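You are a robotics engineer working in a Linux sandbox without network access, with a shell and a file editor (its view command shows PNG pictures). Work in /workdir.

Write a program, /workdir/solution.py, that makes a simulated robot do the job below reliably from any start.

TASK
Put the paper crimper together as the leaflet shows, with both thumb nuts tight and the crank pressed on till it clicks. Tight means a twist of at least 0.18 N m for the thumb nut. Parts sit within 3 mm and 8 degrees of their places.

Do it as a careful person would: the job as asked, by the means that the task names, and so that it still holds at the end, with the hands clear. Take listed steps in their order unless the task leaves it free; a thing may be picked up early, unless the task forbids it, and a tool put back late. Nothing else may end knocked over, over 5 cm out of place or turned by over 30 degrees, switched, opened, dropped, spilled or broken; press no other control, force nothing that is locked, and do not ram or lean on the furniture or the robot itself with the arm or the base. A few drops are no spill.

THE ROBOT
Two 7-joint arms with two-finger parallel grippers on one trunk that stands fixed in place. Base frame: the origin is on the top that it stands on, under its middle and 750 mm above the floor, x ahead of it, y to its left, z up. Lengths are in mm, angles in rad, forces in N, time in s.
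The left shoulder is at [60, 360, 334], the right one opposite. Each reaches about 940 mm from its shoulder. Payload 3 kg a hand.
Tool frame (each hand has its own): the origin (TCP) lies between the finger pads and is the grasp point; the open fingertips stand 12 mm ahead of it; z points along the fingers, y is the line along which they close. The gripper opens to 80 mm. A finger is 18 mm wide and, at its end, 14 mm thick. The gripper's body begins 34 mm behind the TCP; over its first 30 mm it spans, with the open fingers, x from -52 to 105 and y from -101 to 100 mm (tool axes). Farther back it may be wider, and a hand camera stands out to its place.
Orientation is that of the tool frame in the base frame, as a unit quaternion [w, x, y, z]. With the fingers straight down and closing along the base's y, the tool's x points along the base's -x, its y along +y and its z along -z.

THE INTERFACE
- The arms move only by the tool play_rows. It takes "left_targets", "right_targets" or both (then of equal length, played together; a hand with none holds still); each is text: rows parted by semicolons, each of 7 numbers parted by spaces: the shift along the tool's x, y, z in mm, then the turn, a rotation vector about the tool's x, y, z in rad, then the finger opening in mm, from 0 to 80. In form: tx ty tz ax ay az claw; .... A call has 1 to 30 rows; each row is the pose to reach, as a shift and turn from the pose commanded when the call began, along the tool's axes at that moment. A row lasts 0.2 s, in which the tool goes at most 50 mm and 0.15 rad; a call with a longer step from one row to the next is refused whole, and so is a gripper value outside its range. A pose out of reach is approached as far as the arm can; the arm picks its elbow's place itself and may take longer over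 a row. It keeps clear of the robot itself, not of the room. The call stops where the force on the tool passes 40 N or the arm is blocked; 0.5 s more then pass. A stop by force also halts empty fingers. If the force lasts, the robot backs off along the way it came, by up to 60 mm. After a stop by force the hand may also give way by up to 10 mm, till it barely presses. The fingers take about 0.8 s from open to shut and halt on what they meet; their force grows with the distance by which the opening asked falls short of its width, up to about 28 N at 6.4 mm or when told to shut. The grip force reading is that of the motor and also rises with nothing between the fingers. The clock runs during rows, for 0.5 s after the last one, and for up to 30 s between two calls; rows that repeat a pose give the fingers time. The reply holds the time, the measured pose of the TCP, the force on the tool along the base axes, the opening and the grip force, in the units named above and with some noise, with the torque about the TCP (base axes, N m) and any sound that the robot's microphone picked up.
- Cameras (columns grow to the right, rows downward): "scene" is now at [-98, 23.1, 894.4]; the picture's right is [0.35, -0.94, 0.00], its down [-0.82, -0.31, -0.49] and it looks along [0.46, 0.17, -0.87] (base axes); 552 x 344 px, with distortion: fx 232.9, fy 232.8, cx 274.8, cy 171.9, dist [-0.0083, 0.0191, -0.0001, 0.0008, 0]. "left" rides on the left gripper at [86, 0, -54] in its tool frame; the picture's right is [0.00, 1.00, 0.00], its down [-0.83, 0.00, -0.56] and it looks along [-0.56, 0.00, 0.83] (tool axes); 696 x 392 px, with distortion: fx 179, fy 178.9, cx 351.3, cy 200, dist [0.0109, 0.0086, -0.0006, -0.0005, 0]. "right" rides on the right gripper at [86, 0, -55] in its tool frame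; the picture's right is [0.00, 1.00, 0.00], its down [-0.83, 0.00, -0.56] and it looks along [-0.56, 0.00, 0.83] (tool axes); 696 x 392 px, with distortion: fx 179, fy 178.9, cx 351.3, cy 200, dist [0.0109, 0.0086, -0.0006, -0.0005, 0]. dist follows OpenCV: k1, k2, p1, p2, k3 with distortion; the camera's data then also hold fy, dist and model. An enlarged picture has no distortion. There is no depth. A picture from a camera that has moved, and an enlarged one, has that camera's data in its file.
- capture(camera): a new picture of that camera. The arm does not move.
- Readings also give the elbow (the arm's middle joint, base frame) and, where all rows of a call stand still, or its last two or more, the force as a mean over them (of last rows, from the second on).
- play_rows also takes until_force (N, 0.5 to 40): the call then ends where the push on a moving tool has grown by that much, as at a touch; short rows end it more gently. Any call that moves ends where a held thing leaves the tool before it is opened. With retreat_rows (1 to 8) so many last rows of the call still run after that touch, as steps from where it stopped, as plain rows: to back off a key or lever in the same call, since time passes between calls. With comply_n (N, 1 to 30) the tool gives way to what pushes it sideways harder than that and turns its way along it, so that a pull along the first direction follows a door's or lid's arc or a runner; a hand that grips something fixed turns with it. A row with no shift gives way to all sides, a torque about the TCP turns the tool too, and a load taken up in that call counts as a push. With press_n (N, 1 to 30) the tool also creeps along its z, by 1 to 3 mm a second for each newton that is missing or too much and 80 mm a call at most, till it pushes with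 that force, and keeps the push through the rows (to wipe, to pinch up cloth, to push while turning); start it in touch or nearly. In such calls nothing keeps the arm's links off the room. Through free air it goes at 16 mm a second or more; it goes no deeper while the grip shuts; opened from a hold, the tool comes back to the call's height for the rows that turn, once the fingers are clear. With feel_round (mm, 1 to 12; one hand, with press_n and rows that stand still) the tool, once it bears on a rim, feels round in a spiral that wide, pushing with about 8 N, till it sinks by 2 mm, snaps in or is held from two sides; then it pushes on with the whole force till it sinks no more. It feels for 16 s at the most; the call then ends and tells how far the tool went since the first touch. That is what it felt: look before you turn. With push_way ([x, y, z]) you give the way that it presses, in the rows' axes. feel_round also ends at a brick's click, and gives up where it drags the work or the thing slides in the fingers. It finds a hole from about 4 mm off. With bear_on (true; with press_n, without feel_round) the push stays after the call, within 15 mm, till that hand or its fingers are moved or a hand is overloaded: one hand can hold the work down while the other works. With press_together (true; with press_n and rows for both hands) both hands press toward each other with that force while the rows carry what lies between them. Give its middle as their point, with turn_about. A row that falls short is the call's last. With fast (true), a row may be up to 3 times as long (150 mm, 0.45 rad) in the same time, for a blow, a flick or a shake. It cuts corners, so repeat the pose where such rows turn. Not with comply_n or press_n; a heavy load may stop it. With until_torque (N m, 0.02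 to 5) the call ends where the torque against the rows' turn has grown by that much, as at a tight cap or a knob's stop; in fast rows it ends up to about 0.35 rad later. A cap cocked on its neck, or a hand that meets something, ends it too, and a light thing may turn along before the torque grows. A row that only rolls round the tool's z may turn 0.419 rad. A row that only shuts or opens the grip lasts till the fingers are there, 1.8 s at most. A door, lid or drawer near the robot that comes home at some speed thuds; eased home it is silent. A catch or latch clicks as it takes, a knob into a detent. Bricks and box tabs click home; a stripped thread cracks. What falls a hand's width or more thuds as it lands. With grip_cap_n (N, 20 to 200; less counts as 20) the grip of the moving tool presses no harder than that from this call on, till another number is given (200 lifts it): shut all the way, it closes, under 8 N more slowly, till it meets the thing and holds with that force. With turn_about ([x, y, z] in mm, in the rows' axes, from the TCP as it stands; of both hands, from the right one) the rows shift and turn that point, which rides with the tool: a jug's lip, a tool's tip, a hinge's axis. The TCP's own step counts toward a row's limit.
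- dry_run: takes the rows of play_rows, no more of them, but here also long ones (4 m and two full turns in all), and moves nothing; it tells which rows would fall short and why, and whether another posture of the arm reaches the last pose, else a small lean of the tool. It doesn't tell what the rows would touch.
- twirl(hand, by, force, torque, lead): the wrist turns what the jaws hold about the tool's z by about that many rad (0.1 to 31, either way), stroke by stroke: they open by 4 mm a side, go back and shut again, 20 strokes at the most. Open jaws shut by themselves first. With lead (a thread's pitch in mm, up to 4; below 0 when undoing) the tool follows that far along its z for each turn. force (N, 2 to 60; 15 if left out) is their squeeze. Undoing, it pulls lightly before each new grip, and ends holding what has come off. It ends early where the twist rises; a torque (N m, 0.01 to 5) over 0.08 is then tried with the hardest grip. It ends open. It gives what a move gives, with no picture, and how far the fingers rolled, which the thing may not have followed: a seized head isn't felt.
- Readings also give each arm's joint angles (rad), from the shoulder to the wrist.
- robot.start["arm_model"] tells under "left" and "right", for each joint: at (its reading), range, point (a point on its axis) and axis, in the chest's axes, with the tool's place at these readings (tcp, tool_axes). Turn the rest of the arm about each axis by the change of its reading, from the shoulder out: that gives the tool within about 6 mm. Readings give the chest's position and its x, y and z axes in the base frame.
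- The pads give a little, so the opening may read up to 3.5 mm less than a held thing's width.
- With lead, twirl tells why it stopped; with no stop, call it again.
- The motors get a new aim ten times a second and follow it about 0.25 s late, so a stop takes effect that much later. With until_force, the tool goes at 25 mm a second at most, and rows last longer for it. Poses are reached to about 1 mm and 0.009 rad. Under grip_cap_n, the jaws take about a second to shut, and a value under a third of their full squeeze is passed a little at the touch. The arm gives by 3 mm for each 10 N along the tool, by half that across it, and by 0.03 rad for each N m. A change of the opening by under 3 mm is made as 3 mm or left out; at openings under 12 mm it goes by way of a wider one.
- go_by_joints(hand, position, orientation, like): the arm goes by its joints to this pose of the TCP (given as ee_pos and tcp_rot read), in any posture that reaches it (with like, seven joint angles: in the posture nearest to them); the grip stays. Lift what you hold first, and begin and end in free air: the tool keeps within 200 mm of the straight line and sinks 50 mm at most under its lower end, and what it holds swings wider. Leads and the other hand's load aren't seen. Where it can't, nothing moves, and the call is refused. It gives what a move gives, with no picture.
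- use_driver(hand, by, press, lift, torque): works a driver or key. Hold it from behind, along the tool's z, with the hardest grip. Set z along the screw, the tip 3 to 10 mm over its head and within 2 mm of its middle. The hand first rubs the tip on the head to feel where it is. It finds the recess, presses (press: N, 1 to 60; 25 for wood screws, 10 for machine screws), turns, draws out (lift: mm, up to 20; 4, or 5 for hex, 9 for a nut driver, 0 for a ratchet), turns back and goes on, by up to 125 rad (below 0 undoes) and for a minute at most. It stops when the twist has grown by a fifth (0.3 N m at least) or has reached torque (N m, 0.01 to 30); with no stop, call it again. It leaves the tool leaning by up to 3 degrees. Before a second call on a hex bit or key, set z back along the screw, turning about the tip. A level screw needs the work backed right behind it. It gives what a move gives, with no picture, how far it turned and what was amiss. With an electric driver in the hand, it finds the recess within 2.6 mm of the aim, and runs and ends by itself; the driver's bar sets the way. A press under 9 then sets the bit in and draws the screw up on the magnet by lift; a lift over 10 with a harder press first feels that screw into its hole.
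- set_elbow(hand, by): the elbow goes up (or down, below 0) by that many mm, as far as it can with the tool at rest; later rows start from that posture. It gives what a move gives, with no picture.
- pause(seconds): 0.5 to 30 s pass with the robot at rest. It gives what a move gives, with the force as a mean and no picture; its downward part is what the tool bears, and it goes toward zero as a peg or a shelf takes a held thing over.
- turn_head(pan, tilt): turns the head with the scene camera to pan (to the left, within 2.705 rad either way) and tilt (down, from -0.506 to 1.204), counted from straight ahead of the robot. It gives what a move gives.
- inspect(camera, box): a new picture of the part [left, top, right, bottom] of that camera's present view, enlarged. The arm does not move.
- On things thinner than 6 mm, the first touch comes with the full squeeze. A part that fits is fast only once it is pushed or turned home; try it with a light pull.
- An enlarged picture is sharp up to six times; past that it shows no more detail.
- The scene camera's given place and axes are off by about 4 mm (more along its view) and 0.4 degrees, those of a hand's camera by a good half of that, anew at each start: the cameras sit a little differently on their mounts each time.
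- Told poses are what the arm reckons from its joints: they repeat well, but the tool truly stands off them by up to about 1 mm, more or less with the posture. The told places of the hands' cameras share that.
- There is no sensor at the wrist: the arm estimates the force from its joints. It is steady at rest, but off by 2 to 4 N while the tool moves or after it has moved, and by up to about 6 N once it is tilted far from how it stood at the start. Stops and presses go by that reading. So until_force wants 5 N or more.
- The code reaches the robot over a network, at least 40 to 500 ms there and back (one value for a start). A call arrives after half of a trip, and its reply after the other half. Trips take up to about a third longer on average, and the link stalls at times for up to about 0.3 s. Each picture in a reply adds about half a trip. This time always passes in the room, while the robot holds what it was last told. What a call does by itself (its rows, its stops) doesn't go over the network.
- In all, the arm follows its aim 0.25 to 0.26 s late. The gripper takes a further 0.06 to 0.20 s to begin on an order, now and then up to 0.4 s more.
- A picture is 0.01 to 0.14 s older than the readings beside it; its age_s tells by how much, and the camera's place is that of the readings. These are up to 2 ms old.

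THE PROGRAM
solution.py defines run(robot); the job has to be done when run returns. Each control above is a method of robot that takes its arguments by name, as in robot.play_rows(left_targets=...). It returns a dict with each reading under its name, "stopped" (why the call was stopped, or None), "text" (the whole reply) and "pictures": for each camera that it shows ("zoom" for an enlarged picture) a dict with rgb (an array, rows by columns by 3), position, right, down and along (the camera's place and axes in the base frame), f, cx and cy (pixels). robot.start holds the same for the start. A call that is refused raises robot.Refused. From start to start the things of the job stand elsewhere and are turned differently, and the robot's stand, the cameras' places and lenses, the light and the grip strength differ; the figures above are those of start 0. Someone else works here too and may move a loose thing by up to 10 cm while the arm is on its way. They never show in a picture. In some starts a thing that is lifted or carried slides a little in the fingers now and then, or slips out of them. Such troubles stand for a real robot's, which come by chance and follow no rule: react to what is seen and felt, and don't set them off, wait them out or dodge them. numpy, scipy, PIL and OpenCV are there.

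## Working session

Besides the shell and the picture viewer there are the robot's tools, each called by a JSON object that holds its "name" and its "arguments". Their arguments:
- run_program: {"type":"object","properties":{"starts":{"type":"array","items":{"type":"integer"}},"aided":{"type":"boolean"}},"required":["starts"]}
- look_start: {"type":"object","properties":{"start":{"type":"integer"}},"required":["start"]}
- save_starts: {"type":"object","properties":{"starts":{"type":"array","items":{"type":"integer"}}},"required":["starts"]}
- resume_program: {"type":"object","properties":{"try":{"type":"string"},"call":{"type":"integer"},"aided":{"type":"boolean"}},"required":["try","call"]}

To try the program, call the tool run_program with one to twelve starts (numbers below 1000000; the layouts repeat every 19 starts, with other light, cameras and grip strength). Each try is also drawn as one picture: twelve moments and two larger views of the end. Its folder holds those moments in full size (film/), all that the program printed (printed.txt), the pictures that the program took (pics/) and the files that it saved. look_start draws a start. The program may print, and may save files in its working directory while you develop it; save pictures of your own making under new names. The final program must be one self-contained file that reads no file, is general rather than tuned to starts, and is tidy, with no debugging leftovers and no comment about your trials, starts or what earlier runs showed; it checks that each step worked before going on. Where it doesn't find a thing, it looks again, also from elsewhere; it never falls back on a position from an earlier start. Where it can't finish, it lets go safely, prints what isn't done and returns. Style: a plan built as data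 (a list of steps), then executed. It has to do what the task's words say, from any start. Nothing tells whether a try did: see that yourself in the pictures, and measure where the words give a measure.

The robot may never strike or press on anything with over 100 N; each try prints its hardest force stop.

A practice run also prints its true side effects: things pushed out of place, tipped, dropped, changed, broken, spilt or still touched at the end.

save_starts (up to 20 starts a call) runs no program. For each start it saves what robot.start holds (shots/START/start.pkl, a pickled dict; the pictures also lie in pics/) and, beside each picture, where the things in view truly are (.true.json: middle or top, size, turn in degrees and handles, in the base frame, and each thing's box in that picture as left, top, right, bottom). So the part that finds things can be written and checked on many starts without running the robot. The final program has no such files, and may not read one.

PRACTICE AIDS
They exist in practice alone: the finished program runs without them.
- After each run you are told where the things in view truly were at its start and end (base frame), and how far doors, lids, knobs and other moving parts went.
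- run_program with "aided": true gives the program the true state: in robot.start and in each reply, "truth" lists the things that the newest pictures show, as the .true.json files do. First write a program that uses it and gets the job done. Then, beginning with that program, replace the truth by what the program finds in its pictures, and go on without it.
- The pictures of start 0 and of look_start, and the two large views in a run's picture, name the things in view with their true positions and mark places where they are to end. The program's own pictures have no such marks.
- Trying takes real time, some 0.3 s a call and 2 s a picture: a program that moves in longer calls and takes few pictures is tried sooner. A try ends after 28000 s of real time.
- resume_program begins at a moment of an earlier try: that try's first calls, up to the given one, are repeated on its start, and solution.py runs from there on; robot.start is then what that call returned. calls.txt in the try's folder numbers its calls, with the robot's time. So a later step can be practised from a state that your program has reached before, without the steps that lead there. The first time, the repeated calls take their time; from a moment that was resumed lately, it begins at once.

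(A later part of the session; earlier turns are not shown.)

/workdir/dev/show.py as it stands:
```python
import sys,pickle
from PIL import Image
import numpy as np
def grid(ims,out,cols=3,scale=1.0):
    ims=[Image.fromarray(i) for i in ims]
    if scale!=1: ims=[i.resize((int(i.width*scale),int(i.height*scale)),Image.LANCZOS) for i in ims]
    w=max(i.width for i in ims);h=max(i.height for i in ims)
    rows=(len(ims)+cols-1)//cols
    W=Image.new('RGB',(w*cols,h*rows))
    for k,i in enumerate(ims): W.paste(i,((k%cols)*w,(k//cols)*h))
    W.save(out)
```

```bash
cd /workdir && sed -n 330,640p src/70_job.py; cat dev/build.sh; cat dev/trace.py
```

```text
    def let_go(self, arm, seat=None):
        """Opens the fingers a little and draws them back; the load may drop onto a seat."""
        thing, arm.load = arm.load, None
        if thing and seat is not None:
            thing.rivals, thing.seat, thing.placed = [inv(seat) @ thing.pose], inv(self.base.pose) @ seat, False
            self.mounted.append(thing)
            thing.pose = seat
        elif thing:
            self.loose.append(thing)
        if arm.opening == 0 and arm.read('width') > 4:
            arm.set_fingers(arm.read('width') + FINGER_PLAY + 2)
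        if arm.tool[2, 3] < CARRY_HEIGHT + 20:
            arm.move(arm.aim @ shift(z=-25), step=12)
            self.rise(arm)

    def most_promising(self, room, paths, opening, kind, places, x):
        """The way among the paths that leaves a part at the best place for going on the base at x."""
        crowding = room.crowding(np.array([carry(T, SHAPES[kind].middle) for T in places]))
        costs, judged = np.array([lean(T) for T in places]) / 30 + crowding.clip(0) / 15, set()
        for _ in range(25):
            way = room.best(paths, opening, costs)
            if way is NO_WAY or x is None or way.index in judged:
                break
            judged.add(way.index)
            then = self.choose_grasp(Thing(kind, places[way.index]), x)
            costs[way.index] += then.cost if then else 30
            if then and then.direct and then.cost < DETOUR:
                break
        return way

    def nudge(self, arm, thing, x):
        """Pushes a thing that no grasp reaches to a freer place."""
        room = self.room(arm, but=thing)
        free = [(path, places[-1]) for path, places in shoves(self.room(arm), thing)
                if all(room.fits(thing.shape, T) for T in places)]
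        if not free:
            raise Setback(f'no grasp reaches the {thing.kind}')
        paths, places = zip(*free)
        self.loose.remove(thing)
        way = self.most_promising(room, paths, 0, thing.kind, places, x)
        self.loose.append(thing)
        if self.travel(arm, way, 0):
            end, _, start, *_ = paths[way.index]
            if arm.move(start, step=4.5, until_force=TOUCH):
                arm.move(end, step=4, until_force=TOUCH)
                thing.pose = places[way.index]
                arm.move(pose(0.1 * (start - end)[:3, 3]) @ arm.aim)
            self.rise(arm)

    def set_aside(self, arm, x=None):
        """Puts the load on a free spot, if it can on one from which it will go on the base at x."""
        self.rise(arm)
        thing, room = arm.load, self.room(arm)
        across = np.r_[0, 0, 0, inv(arm.hold)[:3, 1]]
        tilted = [twist(np.radians(tilt) * across) for tilt in PARTS[thing.kind].tilts]
        rests = list(resting_places(room, thing, tilted + [arm.taken_from]))
        opening = arm.read('width') + FINGER_PLAY
        releases = [room.over_floor(rest @ inv(arm.hold), opening, 6) for rest in rests]
        paths = [[T, T @ shift(z=-25), shift(z=CARRY_HEIGHT) @ T] for T in releases]
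        way = self.most_promising(room, paths, opening, thing.kind, rests, x)
        if not self.travel(arm, way):
            raise Setback(f'the {thing.kind} cannot be put down')
        rest = paths[way.index][0]
        arm.move(shift(z=25) @ rest, step=15)
        arm.move(shift(z=-1) @ rest, step=2, until_force=TOUCH)
        self.let_go(arm)

    def lower(self, arm, release):
        """Threads the load onto its pin or post; tells whether it went on far enough to let go."""
        part = PARTS[arm.load.kind]

        def down_to(height, **options):
            arm.move(shift(z=height - release[2, 3]) @ release @ inv(arm.hold), **options)
            return arm.load.pose[2, 3] < height + 1.2

        down_to(CARRY_HEIGHT - 5)
        down_to(part.contact + 3, step=20)
        for _ in range(2):
            entry = max(part.contact - 7, release[2, 3])
            free = arm.load.pose[2, 3] < entry + 1.2 or down_to(entry, step=1.2, until_force=TOUCH)
            if free and down_to(release[2, 3], step=2.5, until_force=TOUCH):
                return True
            blocked = arm.load.pose[2, 3]
            if blocked < part.guided:
                return True
            arm.play([[0, 0, 0, 0, 0, 0, 0]] * 2, press_n=9, push_way=(-UP @ arm.tool[:3, :3]).tolist(),
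                     feel_round=1 if blocked < part.contact - 4 else 2.5)
            if arm.load.pose[2, 3] < max(part.guided, min(blocked - 2.5, release[2, 3] + 3.5)):
                return True
            release = shift(*(arm.load.pose - release)[:2, 3]) @ release
        return False

    def seat(self, arm, x):
        """Puts the load on the base at x; tells whether this grip got it there."""
        kind, width = arm.load.kind, arm.read('width') + 1
        for _ in range(ATTEMPTS):
            way, release = way_to_seat(self.room(arm), kind, arm.hold, width, self.seats(kind, x))
            if way is NO_WAY:
                break
            if not self.travel(arm, way):
                continue
            views = self.measure_base(arm)
            self.measure_hold(arm)
            seat = min(self.seats(kind, x), key=lambda seat: norm((seat - release)[:3, :3]))
            off = self.tip_offset(views, x, PARTS[kind].contact) if self.mounted_at('bridge', 0) else (0, 0)
            way, release = way_to_seat(self.room(arm), kind, arm.hold, width, [shift(*off) @ seat])
            if way is not NO_WAY and self.reachable(arm, way, release @ inv(arm.hold)):
                if self.lower(arm, release) or not self.comes_off(arm):
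                    self.let_go(arm, seat)
                    return True
                self.rise(arm)
        return False

    def in_place(self, arm, thing, x, below=None):
        """Whether a look shows the thing on its pin or post at x, and its foot below a height."""
        thing.placed = False
        if not locate(self.measure_base(arm), thing, self.things):
            self.mounted.remove(thing)
            raise Setback(f'the {thing.kind} is not on the base')
        seat = thing.seat = inv(self.base.pose) @ thing.pose
        if norm(seat[:2, 3] - (x, 0)) < 2 and lean(seat) < 6 and seat[2, 3] < PARTS[thing.kind].home:
            thing.seat, thing.placed = shift(x, 0, seat[2, 3]) @ turn('z', heading(seat)), True
        return thing.placed and (below is None or seat[2, 3] < below)

    def mount(self, kind, x):
        thing = self.mounted_at(kind, x)
        if thing and (thing.placed or self.in_place(self.hover_near(thing, None), thing, x)):
            return
        thing = thing or min((t for t in self.loose if t.kind == kind), default=None,
                             key=lambda t: lean(t.pose) > 20)
        if thing is None:
            raise Setback(f'no {kind} is to be seen')
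        for _ in range(ATTEMPTS):
            grasp = self.pick(thing, x)
            if not (grasp.direct and self.seat(grasp.arm, x)):
                self.detours.append(grasp.grip)
                self.set_aside(grasp.arm, x)
            elif self.in_place(grasp.arm, thing, x):
                return
        raise Setback(f'the {kind} does not go on')

    # -------- working on the mounted parts

    def hover_over(self, thing, x, height, opening, azimuths, rolls=()):
        """Brings a hand over a mounted thing, ready to come down to that height on it and to roll.

        Gives the arm and the tool's pose at that height, by a new look.
        """
        def find_way(arm):
            grasps = [thing.pose @ downward((0, 0, height), azimuth) for azimuth in azimuths]
            paths = [[T @ turn('z', roll) for roll in (*rolls[::-1], 0)] + [shift(z=45) @ T] for T in grasps]
            return self.room(arm, but=thing).best(paths, opening)

        for _ in range(ATTEMPTS):
            arm, way = self.easiest(find_way)
            if not self.travel(arm, way, opening):
                continue
            if not self.in_place(arm, thing, x):
                raise Setback(f'the {thing.kind} is no longer in its place')
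            grasp = pose(thing.pose[:3, 3] + height * UP, way.goal[:3, :3])
            if self.reachable(arm, way, grasp):
                return arm, grasp
        raise Setback(f'the {thing.kind} is out of reach')

    def regrip(self, arm, grasp, back):
        """Opens, rolls back by an angle to the grasp, and shuts again."""
        if back:
            arm.set_fingers(NUT_OPENING)
            arm.roll(-back)
        if norm(untwist(inv(arm.aim) @ grasp) * np.repeat([1, 60], 3)) > 0.8:
            arm.move(grasp)
        if arm.set_fingers(0) < NUT_WIDTH - 4:
            raise Setback('the fingers did not close on the thumb nut')

    def tighten(self, x):
        """Screws a nut down in strokes, then turns on in small steps till its twist shows it tight."""
        self.mount('thumb nut', x)
        nut, height = self.mounted_at('thumb nut', x), 17
        arm, grasp = self.hover_over(nut, x, height, NUT_OPENING,
                                     range(0, 360, 15), np.degrees(span(0, STROKE, 0.55))[1:])
        self.close_in(arm, grasp, 22)
        idle = arm.twist_felt
        to_go, rolled, tight, stops = nut.seat[2, 3] - NUT_SEAT, 0.0, False, 0
        for stroke in range(24):
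            self.regrip(arm, grasp, rolled)
            advance = np.clip(to_go, 0, THREAD_PITCH * STROKE / (2 * np.pi))
            if stroke == 0:
                arm.roll(STROKE, advance, press_n=6)
            elif stops > (to_go > 2):
                tight, stops = self.turn_tight(arm, idle), 0
            else:
                free = arm.roll(STROKE, advance, until_torque=0.25) and to_go > -1
                stops = 0 if free else stops + 1
            if tight:
                break
            rolled = np.radians((heading(grasp) - heading(arm.tool) + 20) % 360 - 20)
            advance = THREAD_PITCH * rolled / (2 * np.pi)
            grasp, to_go = shift(z=-np.clip(to_go, 0, advance)) @ grasp, to_go - advance
        self.let_go(arm)
        nut.rivals = [shift(z=up) for up in (4, 8)]
        nut.seat[2, 3] = NUT_SEAT
        if not self.in_place(arm, nut, x, NUT_SEAT + 1.5) or not tight:
            raise Setback('the thumb nut is not down and tight')

    def turn_tight(self, arm, idle):
        """Turns on in small steps; tells whether the nut is tight.

        It is when it holds a high twist for three steps, or till its knurl wedges the fingers apart.
        """
        twists, narrowest = [0.0, 0.0], arm.read('width')
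        for _ in range(12):
            arm.roll(0.12)
            twists.append(arm.twist_felt - idle)
            narrowest = min(narrowest, arm.read('width'))
            wedged = arm.read('width') > narrowest + 0.6
            if min(twists[-3:]) > TIGHT or wedged and max(twists[-2:]) > TIGHT:
                return True
        return False

    def press_crank(self):
        """Pushes on the hub with the shut fingers till the crank clicks."""
        self.mount('crank', PIN_X)
        crank, seat = self.mounted_at('crank', PIN_X), PARTS['crank'].seat
        arm, touch = self.hover_over(crank, PIN_X, CRANK_TOP + PAD_TIP, 0, (0, 180))
        for push in CRANK_PUSHES:
            if not self.clicked():
                arm.move(shift(z=4) @ touch, step=15)
                arm.move(shift(z=seat - crank.seat[2, 3] - 14) @ touch, step=0.8, until_force=push)
        arm.move(shift(z=45) @ touch, step=15)
        crank.rivals = [shift(z=seat - crank.seat[2, 3])]
        if not self.in_place(arm, crank, PIN_X, seat + 1.5) or not self.clicked():
            raise Setback('the crank has not clicked home')

    def clicked(self):
        return any(word in sound for sound in self.link.sounds for word in ('snap', 'click'))

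    def aim_crank(self):
        """Turns the crank to where the leaflet shows it."""
        crank, opening = self.mounted_at('crank', PIN_X), HUB_WIDTH + FINGER_PLAY
        for _ in range(ATTEMPTS):
            roll = wrap(heading(crank.seat) - PARTS['crank'].phase)
            if abs(roll) < 3:
                return
            roll = np.clip(roll, -100, 100)
            arm, grasp = self.hover_over(crank, PIN_X, 24, opening, (0, 180), span(0, roll, 30)[1:])
            self.close_in(arm, grasp, 22)
            arm.set_fingers(0)
            arm.move(arm.aim @ turn('z', roll), until_torque=0.6)
            crank.seat = crank.seat @ turn('z', -roll)
            self.place_base(self.base.pose)
            self.let_go(arm)
            if not self.in_place(arm, crank, PIN_X, PARTS['crank'].seat + 1.5):
                raise Setback('the crank is no longer home')
        raise Setback('the crank does not turn')

    def clear_hands(self):
        for arm in self.arms.values():
            if arm.load:
                self.set_aside(arm)
            self.let_go(arm)
            self.park(arm)

    def persist(self, name, action, arguments):
        """Carries out a step; after a setback it clears the hands, looks again and tries anew."""
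        for attempt in range(2 * ATTEMPTS):
            try:
                if attempt:
                    self.clear_hands()
                    self.survey()
                action(self, *arguments)
                return True
            except Setback as setback:
                print(f'{name}: {setback}')
        return False


PLAN = [
    ('find the parts', Job.survey),
    ('calibrate the left camera', Job.calibrate, 'left'),
    ('calibrate the right camera', Job.calibrate, 'right'),
    ('idler roller on the white pin', Job.mount, 'idler roller', -PIN_X),
    ('drive roller on the pink pin', Job.mount, 'drive roller', PIN_X),
    ('first sleeve on its post', Job.mount, 'sleeve', -POST_X),
    ('second sleeve on its post', Job.mount, 'sleeve', POST_X),
    ('bridge over the posts and shafts', Job.mount, 'bridge', 0.0),
    ('first thumb nut on its post', Job.mount, 'thumb nut', -POST_X),
    ('first thumb nut tight', Job.tighten, -POST_X),
    ('second thumb nut on its post', Job.mount, 'thumb nut', POST_X),
    ('second thumb nut tight', Job.tighten, POST_X),
    ('crank on the drive shaft', Job.mount, 'crank', PIN_X),
    ('crank pressed till it clicks', Job.press_crank),
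    ('crank turned as in the leaflet', Job.aim_crank),
    ('hands clear', Job.clear_hands),
]


def run(robot):
    job = Job(robot)
    for number, (name, action, *arguments) in enumerate(PLAN):
        if not job.persist(name, action, arguments):
            try:
                job.clear_hands()
            except Setback as setback:
                print(f'hands clear: {setback}')
            print('Not done:', '; '.join(step[0] for step in PLAN[number:]))
            return
    print('The paper crimper is put together.')
#!/bin/sh
# build.sh final | build.sh [resume-state] [stop-after-step]
cd /workdir
cat src/*.py > solution.py
[ "$1" = final ] && exit 0
cat dev/trace.py >> solution.py
[ -n "$1" ] && [ "$1" != - ] && sed -i "s#^RESUME = None#RESUME = '/workdir/$1'#" solution.py
[ -n "$2" ] && sed -i "s#^STOP_AFTER = None#STOP_AFTER = $2#" solution.py
python3 -m py_compile solution.py && wc -l solution.py


# ======== development trace ========
import pickle, time, traceback
np.set_printoptions(precision=2, suppress=True, linewidth=220)
RESUME = None
STOP_AFTER = None
_T = dict(n=0, pic=0, clock=0, truth=[], log=open('trace.txt', 'w'), views=[])
def _log(*a): print(*a, file=_T['log'], flush=True)
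def _show(T): return '%s lean %.1f yaw %.1f' % (T[:3, 3], lean(T), heading(T))
_TN = {'base': 'crimper base', 'leaflet': 'crimper leaflet', 'bridge': 'bridge plate', 'sleeve': 'spacer sleeve'}
def _true(th):
    c = [t for t in _T['truth'] if t['name'] == _TN.get(th.kind, th.kind)]
    if not c: return ''
    t = min(c, key=lambda t: norm(th.middle - t['centre']))
    return 'mid %s TRUE %s yaw %s tilt %s' % (th.middle.round(1), t['centre'], t.get('yaw'), t.get('tilt'))
_call = Link.call
def _traced(self, control, **kw):
    args = {k: (('%d rows ..' % (v.count(';') + 1)) + ' '.join('%g' % round(float(x), 2) for x in v.split(';')[-1].split()) if isinstance(v, str) and k.endswith('targets') else np.round(v, 2).tolist() if isinstance(v, list) else v) for k, v in kw.items() if k not in ('orientation', 'box')}
    try: r = _call(self, control, **kw)
    except Setback as e:
        _log('   refused' if control == 'go_by_joints' else '   REFUSED', control, args, str(e)[:200]); _T['n'] += 0; raise
    _T['n'] += 1
    if r.get('truth'): _T['truth'] = r['truth']
    if control == 'inspect': _T['last'] = r['pictures']['zoom']; return r
    side = kw.get('hand') or ('left' if 'left_targets' in kw else 'right' if 'right_targets' in kw else _T.get('side', 'left')); _T['side'] = side
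    notes = [x[:260] for x in r['text'].split('\n') if not x.startswith(('left_', 'right_', 'chest', 'clock', 'head', 'left joints', 'right joints', 'stops so far'))]
    if 'left_ee_pos' in r:
        _T['clock'] = r['clock']
        _log('   %d t%.0f %s' % (_T['n'], r['clock'], control[:4]), ' '.join('%s=%s' % (k[:7], v) for k, v in args.items() if k != 'hand'), '->', side[0], r[side + '_ee_pos'], 'F', r[side + '_ft_force'], 'Tz', r[side + '_torque'][2], 'w', r[side + '_width'], notes or '')
    else: _log('   %d %s' % (_T['n'], control), [n[:200] for n in notes] if control == 'dry_run' and 'short' in r['text'] else '')
    return r
Link.call = _traced
def _save(name, views, items, around=()):
    _T['pic'] += 1; ims = []
    for v in views:
        img = v.rgb.copy()
        for (shape, T), col in zip(items, [(0, 255, 0), (0, 255, 255), (255, 0, 255), (255, 255, 0)] * 9):
            for u in v.seen(shape, T, around)[1]: cv2.circle(img, tuple(int(round(x * 16)) for x in u), 12, col, -1, cv2.LINE_AA, 4)
        ims.append(cv2.resize(img, views[0].rgb.shape[1::-1]))
    img = np.hstack(ims) if len(ims) < 4 else np.vstack([np.hstack(ims[:3]), np.hstack(ims[3:6])])
    f = 'o%03d_%s' % (_T['pic'], name.replace(' ', '_')); cv2.imwrite(f + '.jpg', img[:, :, ::-1], [1, 85])
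    return f
def _keep(f, views, **more):
    pickle.dump(dict(views=[dict(png=cv2.imencode('.jpg', v.rgb, [1, 97])[1], pose=v.pose, told=v.told, f=v.f, centre=v.centre, screens=[(next((k for k, s in SHAPES.items() if s is sh), None) or -2 * sh.boxes[1][3], T) for sh, T in v.screens]) for v in views], **more), open(f + '.pkl', 'wb'))
_locate = locate
def locate(views, thing, things):
    before = thing.pose; rivals = thing.rivals; t0 = time.process_time(); ok = _locate(views, thing, things); around = thing.neighbours(things)
    f = _save(thing.kind, views, [tuple(thing)], around); _keep(f, views, kind=thing.kind, before=before, rivals=rivals, after=thing.pose, around=[(t.kind, t.pose) for t in around], mounted=[(t.kind, t.seat) for t in _T['job'].mounted])
    b = _T['job'].base
    _log(' LOCATE', f, ok, _show(thing.pose), 'moved', (thing.pose - before)[:3, 3], 'sup %.2f' % support(views, *thing, around), _true(thing), 'onbase %s' % _show(inv(b.pose) @ thing.pose) if b and thing.kind != 'base' and norm(thing.middle - b.middle) < 110 and thing.pose[2, 3] > 14 else '', '%.1fs' % (time.process_time() - t0))
    return ok
_hold = Job.measure_hold
def _mh(self, arm):
    H = arm.hold; look = arm.look; got = []
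    arm.look = lambda *a: got.append(look(*a)) or got[-1]
    try: _hold(self, arm)
    finally:
        del arm.look
        if got:
            f = _save('held', got, [tuple(arm.load)]); _keep(f, got, kind=arm.load.kind, before=arm.tool @ H, after=arm.load.pose, tool=arm.tool)
            m = arm.load.shape.middle
            _log(' HOLD', f, 'shift', carry(arm.hold, m) - carry(H, m), 'turn', np.degrees(untwist(arm.hold @ inv(H))[3:]), 'sup %.2f' % support(got, *arm.load), _show(arm.load.pose), _true(arm.load))
Job.measure_hold = _mh
_fm = fit_mount
def fit_mount(views, T, pad_view, pads):
    e, T = _fm(views, T, pad_view, pads)
    f = _save('mount', views, [(SHAPES['base'], T)]); _keep(f, views + [pad_view])
    _log(' MOUNT', f, untwist(e)[:3], np.degrees(untwist(e)[3:]), _show(T), 'sup %.2f pads %.2f' % (support(views, BASE_CIRCLES, T), support([pad_view], *pads)))
    return e, T
_still = Job.still_there
def _st(self, arm, thing):
    look = arm.look; got = []
    arm.look = lambda *a: got.append(look(*a)) or got[-1]
    try: ok = _still(self, arm, thing)
    finally: del arm.look
    around = thing.neighbours(self.things); T = fit(got, *thing, [4, 4, 0.1, 0.1, 0.1, 1], around); ray = thing.middle - got[0].pose[:3, 3]
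    _log(' STILL', bool(ok), '' if ok else _save('still', got, [tuple(thing)], around), thing.kind, (T - thing.pose)[:3, 3], 'across %.1f sup %.2f' % (norm(np.cross((T - thing.pose)[:3, 3], ray)) / norm(ray), support(got, thing.shape, T, around)))
    return ok
Job.still_there = _st
_tip = Job.tip_offset
def _to(self, views, x, top):
    o = _tip(self, views, x, top); _log(' TIP', o); return o
Job.tip_offset = _to
_stock = Job.take_stock
def _ts(self, views, former):
    _stock(self, views, former); f = _save('survey', views, [tuple(t) for t in self.things]); _keep(f, views)
    _log(' STOCK', f, 'missing', self.missing())
    for t in self.things: _log('     ', t.kind, _show(t.pose), _true(t))
Job.take_stock = _ts
_choose = Job.choose_grasp
def _cg(self, thing, x):
    t0 = time.process_time(); g = _choose(self, thing, x)
    _log(' GRASP', thing.kind, g and (g.arm.side, 'grip', [i for i, h in enumerate(PARTS[thing.kind].grips) if h is g.grip], 'w', g.grip.width, 'cant', g.grip.cant, 'cost %.1f' % g.cost, 'direct', bool(g.direct), str(g.tool[:3, 3]), str(g.tool[:3, 2])), '%.1fs' % (time.process_time() - t0))
    return g
Job.choose_grasp = _cg
def _state(job):
    th = lambda t: (t.kind, t.pose, t.rivals, t.seat, t.placed)
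    return dict(start=_T['start'], n=_T['n'], base=job.base and th(job.base), loose=[th(t) for t in job.loose], mounted=[th(t) for t in job.mounted], scene=job.scene.offset,
                arms={s: (a.camera.offset, a.camera.mount_error, a.aim, a.opening) for s, a in job.arms.items()})
class _Shell:
    def __init__(s, robot, start): s._r, s.start = robot, start
    def __getattr__(s, k): return getattr(s._r, k)
_persist = Job.persist
def _p(self, name, action, arguments):
    k = [p[0] for p in PLAN].index(name)
    if k < _T.get('first', 0): return True
    _log('STEP', k, name, 'call', _T['n'], 't', _T['clock']); pickle.dump(dict(_state(self), step=k), open('state_%02d.pkl' % k, 'wb'))
    ok = _persist(self, name, action, arguments)
    if STOP_AFTER == k: raise SystemExit
    return ok
Job.persist = _p
MAX_SURVEYS = 3
_sv = Job.survey
def _survey(self):
    _T['surveys'] = _T.get('surveys', 0) + 1
    if _T['surveys'] > MAX_SURVEYS: raise SystemExit
    _sv(self)
Job.survey = _survey
_sinit = Setback.__init__
def _si(self, *a):
    if 'go_by_joints was' not in a[0]: _log(' SETBACK', *a)
    Exception.__init__(self, *a)
Setback.__init__ = _si
_init = Job.__init__
def _i(self, robot):
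    _T['job'] = self
    if not RESUME: _T['start'] = robot.start; return _init(self, robot)
    st = pickle.load(open(RESUME, 'rb')); _T['start'] = st['start']; _init(self, _Shell(robot, st['start'])); self.link.readings = robot.start
    def th(d):
        t = Thing(d[0], d[1]); t.rivals, t.seat = d[2:4]; t.placed = d[4] if len(d) > 4 else t.seat is not None; return t
    self.base = st['base'] and th(st['base']); self.loose = [th(d) for d in st['loose']]; self.mounted = [th(d) for d in st['mounted']]; self.scene.offset = st['scene']
    for s, a in self.arms.items(): a.camera.offset, a.camera.mount_error, a.aim, a.opening = st['arms'][s]
    if 'left_ee_pos' not in robot.start: self.link.readings = robot.pause(seconds=0.5); st['n'] += 1
    _T['n'], _T['first'] = st['n'], st['step']
Job.__init__ = _i
CHAOS = 0
_rng = np.random.default_rng()
_take = Job.take
def _tk(self, thing, grasp):
    _take(self, thing, grasp); arm = grasp.arm; key = ('drop', thing.kind)
    if _rng.random() < CHAOS and key not in _T:
        _T[key] = 1; pitch = _rng.choice([0, 0, 25, 40]); over = _rng.random() < 0.3
        if over:
            self.travel(arm, way_to_seat(self.room(arm), thing.kind, arm.hold, arm.read('width'), self.seats(thing.kind, _rng.choice([-POST_X, POST_X, PIN_X])))[0])
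            arm.move(shift(*_rng.normal(0, 15, 2)) @ arm.aim)
        elif pitch and arm.can_move(arm.aim @ turn('y', pitch)): arm.move(arm.aim @ turn('y', pitch))
        _log(' CHAOS drop', thing.kind, 'pitch', pitch, 'over base' * int(over), _show(thing.pose))
        arm.set_fingers(80); arm.set_fingers(0)
Job.take = _tk
_run = run
def run(robot):
    try:
        _run(robot)
    except SystemExit: pass
    except Exception: _log(traceback.format_exc()); print(traceback.format_exc()[-700:])
    _log('END', _T['n'], _T['clock']); print('end at', _T['clock'])
```

```bash
cd /workdir && ls runs | tail -30; cat dev/tr.sh; grep -n "SETBACK\|STEP\|CHAOS" runs/035_start6/trace.txt | cut -c1-200 | head -60
```

```text
031_start3
031_start4
031_start8
031_start9
032_start19
032_start20
032_start21
032_start22
032_start24
032_start25
032_start26
032_start29
032_start30
032_start33
032_start34
032_start37
033_start5
034_start5
035_start0
035_start1
035_start10
035_start24
035_start3
035_start30
035_start34
035_start4
035_start5
035_start6
035_start7
035_start8
#!/bin/sh
# tr.sh run [from-step] : digest without the calls
awk -v s="${2:-0}" '/^STEP/{on=($2>=s)} on' /workdir/runs/$1/trace.txt | grep -E '^(STEP| SETBACK| MOUNT| TIP| GRASP| HOLD| LOCATE|END|   REFUSED|Traceback|  File|[A-Za-z]*Error)|stopped|Stopped|out of reach' | cut -c1-${3:-230}
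1:STEP 0 find the parts call 0 t 0
23:STEP 1 calibrate the left camera call 14 t 15.8
32:STEP 2 calibrate the right camera call 25 t 38.6
44:STEP 3 idler roller on the white pin call 39 t 65.2
68: CHAOS drop idler roller pitch 25  [236.47 370.55  99.17] lean 0.0 yaw 105.6
71: SETBACK the idler roller is no longer in the hand
74: SETBACK the right arm cannot be parked
77: SETBACK the right arm cannot be parked
80: SETBACK the right arm cannot be parked
83: SETBACK the right arm cannot be parked
86: SETBACK the right arm cannot be parked
89: SETBACK the right arm cannot be parked
92: SETBACK the right arm cannot be parked
95: SETBACK the right arm cannot be parked
```

```bash
cd /workdir && cat dev/replay.py dev/env.py dev/fake.py; cat dev/t22.py; cat dev/t24.py
```

```text
exec(open('/workdir/dev/env.py').read())
def load(f):
    d=pickle.load(open(f,'rb')); vs=[]
    for v in d['views']:
        rgb=cv2.imdecode(v['png'],1); T=v['told']
        w=View(dict(rgb=rgb,position=T[:3,3],right=T[:3,0],down=T[:3,1],along=T[:3,2],f=v['f'],cx=v['centre'][0],cy=v['centre'][1]))
        w.pose=v['pose']; w.screens=[(SHAPES[k] if isinstance(k,str) else finger_shape(round(k,1)),T) for k,T in v['screens']]
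        vs.append(w)
    d['views']=vs
    if 'around' in d: d['around']=[Thing(k,T) for k,T in d['around']]
    return d
def out(ims,f='/workdir/dev/out.jpg'):
    cv2.imwrite(f,np.hstack(ims)[:,:,::-1])
import pickle,sys,glob,time
sys.path.insert(0,"/workdir/dev")
for f in sorted(glob.glob('/workdir/src/[1-7]*.py')): exec(open(f).read())
from show import grid
np.set_printoptions(precision=2,suppress=True,linewidth=200)
def show(T): return '%s lean %.2f yaw %.2f'%(T[:3,3],lean(T),heading(T))
def draw(view,items,around=()):
    img=view.rgb.copy()
    for (shape,T),col in zip(items,[(0,255,0),(0,255,255),(255,0,255),(255,255,0)]*9):
        for u in view.seen(shape,T,around)[1]: cv2.circle(img,tuple(int(round(v*16)) for v in u),14,col,-1,cv2.LINE_AA,4)
    return img
exec(open('dev/env.py').read())
FOUND=pickle.load(open('dev/found.pkl','rb')); D=pickle.load(open('dev/survey.pkl','rb'))
TN={'base':'crimper base','leaflet':'crimper leaflet','bridge':'bridge plate','sleeve':'spacer sleeve'}
class Fake:
    class Refused(Exception): pass
    def __init__(s,n): s.start=pickle.load(open(f'shots/{n}/start.pkl','rb'))
def setq(job,side,q): job.link.readings[side+'_joint angles']=list(q)
def make(n):
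    job=Job(Fake(n))
    for k,T,r in FOUND[n]:
        th=Thing(k,T)
        if k=='base': job.base=th; continue
        if k in PARTS:
            t=min([t for t in D[n]['truth'] if t['name']==TN.get(k,k)],key=lambda t:norm(th.middle[:2]-t['centre'][:2]))
            if t['tilt']<2 or k=='bridge':
                th.pose=pose([*t['centre'][:2],t['foot_top_z'][0]])@turn('z',heading(T))
            else:
                z=T[:3,2].copy(); az=np.degrees(np.arctan2(z[1],z[0])); R=turn('z',az)@turn('y',t['tilt'])
                if k not in('sleeve','thumb nut'): R=R@turn('z',heading(inv(R)@T))
                th.pose=pose(t['centre']-carry(R,th.shape.middle))@R
                p=th.skin; th.pose=shift(z=-(p[:,2]-floor_height([Thing(a,b) for a,b,_ in FOUND[n]],p)).min())@th.pose
        job.loose.append(th)
    setq(job,'left',PARKED); setq(job,'right',folded(-.6))
    return job
def fromstate(run,k):
    st=pickle.load(open('runs/%s/state_%02d.pkl'%(run,k),'rb'))
    F=Fake.__new__(Fake); F.start=st['start']; job=Job(F)
    def th(d):
        t=Thing(d[0],d[1]); t.rivals,t.seat=d[2:4]; return t
    job.base=th(st['base']); job.loose=[th(d) for d in st['loose']]; job.mounted=[th(d) for d in st['mounted']]
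    setq(job,'left',PARKED); setq(job,'right',folded(-.6))
    return job
exec(open('dev/fake.py').read())
rows=pickle.load(open('dev/boundary.pkl','rb'))
start,_=pickle.load(open('runs/034_start5/dry.pkl','rb'))
F=Fake.__new__(Fake); F.start=start; job=Job(F)
for s,a in job.arms.items():
    T,P,A=a.chain.forward(PARKED[None]); print(s,'shoulder',P[0,1],'axis2',A[0,1],'elbow',P[0,3])
n=0
for side,q,T,why,rad in rows:
    if 'meet' not in why: continue
    arm=job.arms[side]; room=Room(arm,job.other(arm),[],[])
    qq,r=arm.chain.solve(T[None],q[None]); g=room.bulk_gap(hand_shape(50),T),room.limb_gap(qq[0])
    if min(g)>2:
        c=job.other(arm).chain.points[0]*[1,1,0]; m=np.array([1,np.sign(c[1]),1])
        sk=carry(T,hand_shape(50).skin); k=norm(sk[:,:2]-c[:2],axis=1).argmin(); L=limb_balls(arm.chain,qq)[0]
        print(side[0],why[-4:],'gap %.0f %.0f'%g,'tcp',((T[:3,3]-c)*m).round(),'near',((sk[k]-c)*m).round(),'loc',hand_shape(50).skin[k].round(),'wrist',((L[4,:3]-c)*m).round(),'rad %.2f'%rad)
exec(open('dev/fake.py').read())
n=int(sys.argv[1]); kind=sys.argv[2]
job=make(n)
th=next(t for t in job.loose if t.kind==kind)
print(th.middle)
for arm in job.arms.values():
      room=job.room(arm,but=th)
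      for i,g in enumerate(PARTS[th.kind].grips):
            op=g.width+FINGER_PLAY
            gs=[th.pose@T@g.tool for T in PARTS[th.kind].turns]; gs=[room.over_floor(T@turn('x',g.cant),op,g.spare) for T in gs if T[2,2]<-.5 and abs(T[2,1])<.3]
            if not gs: continue
            paths=np.array([[T, shift(z=35) @ T, shift(z=CARRY_HEIGHT) @ T, T @ shift(z=-35), T @ shift(z=-95)] for T in gs])
            gaps=np.array([[room.hand_gap(T,op) for T in p] for p in paths])
            out = paths[0, 0, :3, 3] - arm.chain.points[0]; swing = np.arctan2(out[1], out[0]) * arm.chain.axes[0, 2]
            qs,rooms=room.postures(paths,[[swing, 0, 0, 2.2, t, 1, r] for t in (0, -1.5, 1.5) for r in (-2.6, -0.8, 1)])
            for b in np.flatnonzero(gaps.min(1)>-6):
                if rooms[b].max()>0: print('%s%d %s gap %s room %.2f limb %s'%(arm.side[0],i,gs[b][:3,2],gaps[b].round().astype(int),rooms[b].max(),np.round(list(map(room.limb_gap,qs[b,rooms[b].argmax()])))))
```

```bash
cd /workdir && sed -n 44,80p runs/035_start6/trace.txt | cut -c1-420
```

```text
STEP 3 idler roller on the white pin call 39 t 65.2
 GRASP idler roller ('right', 'grip', [0], 'w', 46, 'cant', 0, 'cost 1.1', 'direct', True, '[235.86 367.96  39.83]', '[-0.01 -0.02 -1.  ]') 0.3s
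   40 t72 go_b like=[1.08, 0.66, 0.3, 1.43, -0.22, 1.1, -1.57] positio=[250.0, 329.77, 219.36] -> r [250.0, 329.9, 219.1] F [-2.0, -2.2, -1.1] Tz -0.02 w 70.1 
   refused go_by_joints {'hand': 'right', 'like': [1.04, 0.91, 0.42, 1.27, -0.39, 1.03, -2.15], 'position': [235.76, 367.73, 129.29]} go_by_joints was refused: it found no way there; nothing moved
   41 t75 play right_t=7 rows ..-21 -37.05 88.47 0.02 -0.01 -0.67 70 -> r [235.9, 367.8, 129.7] F [-0.9, -1.7, 1.2] Tz -0.13 w 70.1 
   42 t76 play right_t=1 rows ..0 0 0.64 -0 -0 0 70 -> r [236.0, 367.9, 129.9] F [-0.9, -1.7, 1.3] Tz -0.12 w 70.1 
   43 t78 play right_t=2 rows ..0 55 -15 0 0 0 70 -> r [263.3, 320.2, 143.9] F [0.0, -0.6, 0.1] Tz -0.02 w 70.1 
   45 t79 play right_t=2 rows ..0 -55 15 0 0 0 70 -> r [235.6, 367.9, 129.2] F [-0.7, -2.5, 0.0] Tz 0.04 w 70.1 
 LOCATE o004_idler_roller True [236.63 370.84   6.47] lean 0.0 yaw 2.8 moved [1.13 3.68 0.63] sup 0.80 mid [236.6 370.8  30.6] TRUE [237.0, 371.0, 30.0] yaw -48.0 tilt 0  0.4s
 LOCATE o005_bridge True [309.76 294.88  19.19] lean 0.0 yaw 89.8 moved [1.78 2.26 1.33] sup 0.69 mid [309.8 294.9  23.2] TRUE [310.0, 295.0, 22.0] yaw -90.0 tilt 0  0.5s
 LOCATE o006_drive_roller True [238.52 274.65   6.89] lean 0.0 yaw 3.8 moved [0.59 1.55 1.08] sup 0.76 mid [238.5 274.6  38.5] TRUE [239.0, 275.0, 38.0] yaw -22.0 tilt 0  0.4s
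 GRASP idler roller ('right', 'grip', [0], 'w', 46, 'cant', 0, 'cost 1.0', 'direct', True, '[236.63 370.84  40.47]', '[-0. -0. -1.]') 0.2s
   47 t82 play right_t=2 rows ..0 0 0 0 0 0 53 -> r [235.6, 368.0, 129.2] F [0.1, -2.4, -0.6] Tz -0.04 w 53.1 
   refused go_by_joints {'hand': 'right', 'like': [1.14, 0.89, 0.28, 1.26, -0.25, 1.03, -2.18], 'position': [236.63, 370.84, 134.83]} go_by_joints was refused: it found no way there; nothing moved
   48 t84 play right_t=1 rows ..2.31 -2.26 -6.18 -0 -0 0.03 53 -> r [236.2, 370.4, 135.6] F [0.1, -2.9, -1.3] Tz -0.04 w 53.1 
   49 t85 play right_t=1 rows ..0 -0 0.64 -0 0 0 53 -> r [236.1, 370.5, 135.5] F [0.1, -2.9, -1.3] Tz -0.05 w 53.1 
 STILL True  idler roller [-0.01 -0.15 -0.03] across 0.1 sup 0.85
   51 dry_run 
   52 t86 play right_t=1 rows ..0 -0 40 -0 0 0 53 -> r [236.7, 370.9, 95.1] F [-1.3, -1.8, 0.0] Tz 0.02 w 53.1 
   53 t90 play right_t=13 rows ..0 -0 55 -0 0 0 53 until_f=10 -> r [237.1, 370.4, 39.6] F [-0.4, -1.5, 1.4] Tz -0.02 w 53.1 
   54 t92 play right_t=2 rows ..0 0 0 0 0 0 0 -> r [236.5, 371.0, 39.7] F [-1.1, -1.5, 0.4] Tz -0.05 w 45.8 
   55 t93 play right_t=3 rows ..-0 0 -20 0 0 0 0 -> r [236.3, 371.2, 59.7] F [-1.1, -0.3, -2.3] Tz -0.13 w 45.8 
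   56 t94 play right_t=3 rows ..-0 0 -73.53 0 -0 0 0 -> r [236.4, 370.6, 132.4] F [0.3, -1.4, -1.3] Tz -0.06 w 45.8 
   57 dry_run ['right hand would fall short: row 1 (row 1: the arm would meet the other arm; short by 0.0 mm and 0.314 rad; no clear posture reaches the last pose from here; it does with the tool turned by [0.209, 0.']
 CHAOS drop idler roller pitch 25  [236.47 370.55  99.17] lean 0.0 yaw 105.6
   58 t96 play right_t=2 rows ..0 0 0 0 0 0 80 -> r [236.1, 370.9, 133.2] F [0.5, -0.4, -1.0] Tz -0.09 w 79.7 
   59 t98 play right_t=2 rows ..0 0 0 0 0 0 0 -> r [236.1, 370.9, 133.2] F [0.6, -0.5, -0.9] Tz -0.09 w 0.0 
 SETBACK the idler roller is no longer in the hand
   refused go_by_joints {'hand': 'right', 'like': [0.96, 0.86, 0.57, 1.17, -0.45, 1.23, -2.12], 'position': [250.0, 370.83, 219.36]} go_by_joints was refused: it found no way there; nothing moved
   60 t100 play right_t=3 rows ..11.75 6.38 -86.9 -0 0 -0 0 -> r [246.2, 371.8, 185.4] F [-1.1, -1.4, -0.8] Tz 0.03 w 0.0 ['right hand out of reach, approached as far as the arm can: row 2 (row 2: the arm would meet the other arm; short by 11.0 mm and 0.0 rad)']
 SETBACK the right arm cannot be parked
   refused go_by_joints {'hand': 'right', 'like': [0.97, 0.84, 0.57, 1.13, -0.44, 1.28, -2.13], 'position': [250.0, 372.27, 245.28]} go_by_joints was refused: it found no way there; nothing moved
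   61 t101 play right_t=2 rows ..3.68 1.43 -60.52 0 0 0 0 -> r [245.9, 371.8, 185.0] F [-1.2, -1.4, -0.7] Tz 0.04 w 0.0 ['right hand out of reach, approached as far as the arm can: row 1 (row 1: the arm would meet the other arm; short by 32.0 mm and 0.0 rad)']
 SETBACK the right arm cannot be parked
   refused go_by_joints {'hand': 'right', 'like': [0.97, 0.85, 0.57, 1.13, -0.44, 1.28, -2.13], 'position': [250.0, 372.04, 243.9]} go_by_joints was refused: it found no way there; nothing moved
   62 t102 play right_t=2 rows ..3.8 1.9 -59.53 0 0 0 0 -> r [245.9, 371.8, 185.1] F [-1.2, -1.4, -0.8] Tz 0.03 w 0.0 ['right hand out of reach, approached as far as the arm can: row 1 (row 1: the arm would meet the other arm; short by 31.0 mm and 0.0 rad)']
 SETBACK the right arm cannot be parked
```

```bash
cd /workdir && grep -h "refused" runs/03[1-5]_*/trace.txt | sed 's/.*go_by_joints was refused: //' | cut -c1-160 | sed 's/[0-9.-]\+/N/g' | sort | uniq -c | sort -rn | head; echo; grep -h "out of reach\|stopped\|Stopped" runs/03[1-5]_*/trace.txt | sed 's/.*\[\x27//' | cut -c1-200 | sed 's/[0-9.-]\+/N/g' | sort | uniq -c | sort -rn | head -20
```

```text
     53 it found no way there; nothing moved

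     48 the left tool went since the first touch: [N, N, N]', 'stopped in row N (left hand): it sank and bears again, or is held from two sides; the commanded pose is now the measured one']
     41 stopped in row N (right hand): the torque grew by the amount asked; the commanded pose is now the measured one']
     34 stopped in row N (left hand): the torque grew by the amount asked; the commanded pose is now the measured one']
     28 the right tool went since the first touch: [N, N, N]', 'stopped in row N (right hand): it sank and bears again, or is held from two sides; the commanded pose is now the measured one']
     17 right hand out of reach, approached as far as the arm can: row N (row N: the arm would meet the other arm; short by N mm and N rad)']
     13 heard: snap', "stopped in row N (left hand): the force on the tool changed by as much as was asked; the commanded pose now lies on the row's line, as far along as the tool got"]
     12    N tN play left_ta=N rows N N N N N N N until_f=N N> l [N, N, N] F [N, N, N] Tz N w N ["stopped in row N (left hand): the force on the tool changed by as mu
     10    N tN play right_t=N rows N N N N N N N until_f=N N> r [N, N, N] F [N, N, N] Tz N w N ["stopped in row N (right hand): the force on the tool changed by a
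      8    N tN play right_t=N rows N N N N N N N until_f=N N> r [N, N, N] F [N, N, N] Tz N w N ["stopped in row N (right hand): the force on the tool changed by as m
      8    N tN play left_ta=N rows N N N N N N N until_f=N N> l [N, N, N] F [N, N, N] Tz N w N ["stopped in row N (left hand): the force on the tool changed by as muc
      8    N tN play left_ta=N rows N N N N N N N until_f=N N> l [N, N, N] F [N, N, N] Tz N w N ["stopped in row N (left hand): the force on the tool changed by as m
      8    N tN play left_ta=N rows N N N N N N N until_f=N N> l [N, N, N] F [N, N, N] Tz N w N ["stopped in row N (left hand): the force on the tool changed by as 
      8    N tN play left_ta=N rows N N N N N N N until_f=N N> l [N, N, N] F [N, N, N] Tz N w N ["stopped in row N (left hand): the force on the tool changed by as
      7 heard: snap', "stopped in row N (right hand): the force on the tool changed by as much as was asked; the commanded pose now lies on the row's line, as far along as the tool got"]
      7    N tN play right_t=N rows N N N N N N N until_f=N N> r [N, N, N] F [N, N, N] Tz N w N ["stopped in row N (right hand): the force on the tool changed by as 
      5    N tN play right_t=N rows N N N N N N N until_f=N N> r [N, N, N] F [N, N, N] Tz N w N ["stopped in row N (right hand): the force on the tool changed by as
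      4 stopped in row N (right hand): the held thing left the tool; the commanded pose is now the measured one']
      4    N tN play left_ta=N rows N N N N N N N until_f=N N> l [N, N, N] F [N, N, N] Tz N w N ["stopped in row N (left hand): the force on the tool changed by as much 
      4    N tN play left_ta=N rows N N N N N N N until_f=N N> l [N, N, N] F [N, N, N] Tz N w N ["stopped in row N (left hand): the force on the tool changed by as much
      3 stopped in row N (left hand): the held thing left the tool; the commanded pose is now the measured one']
```

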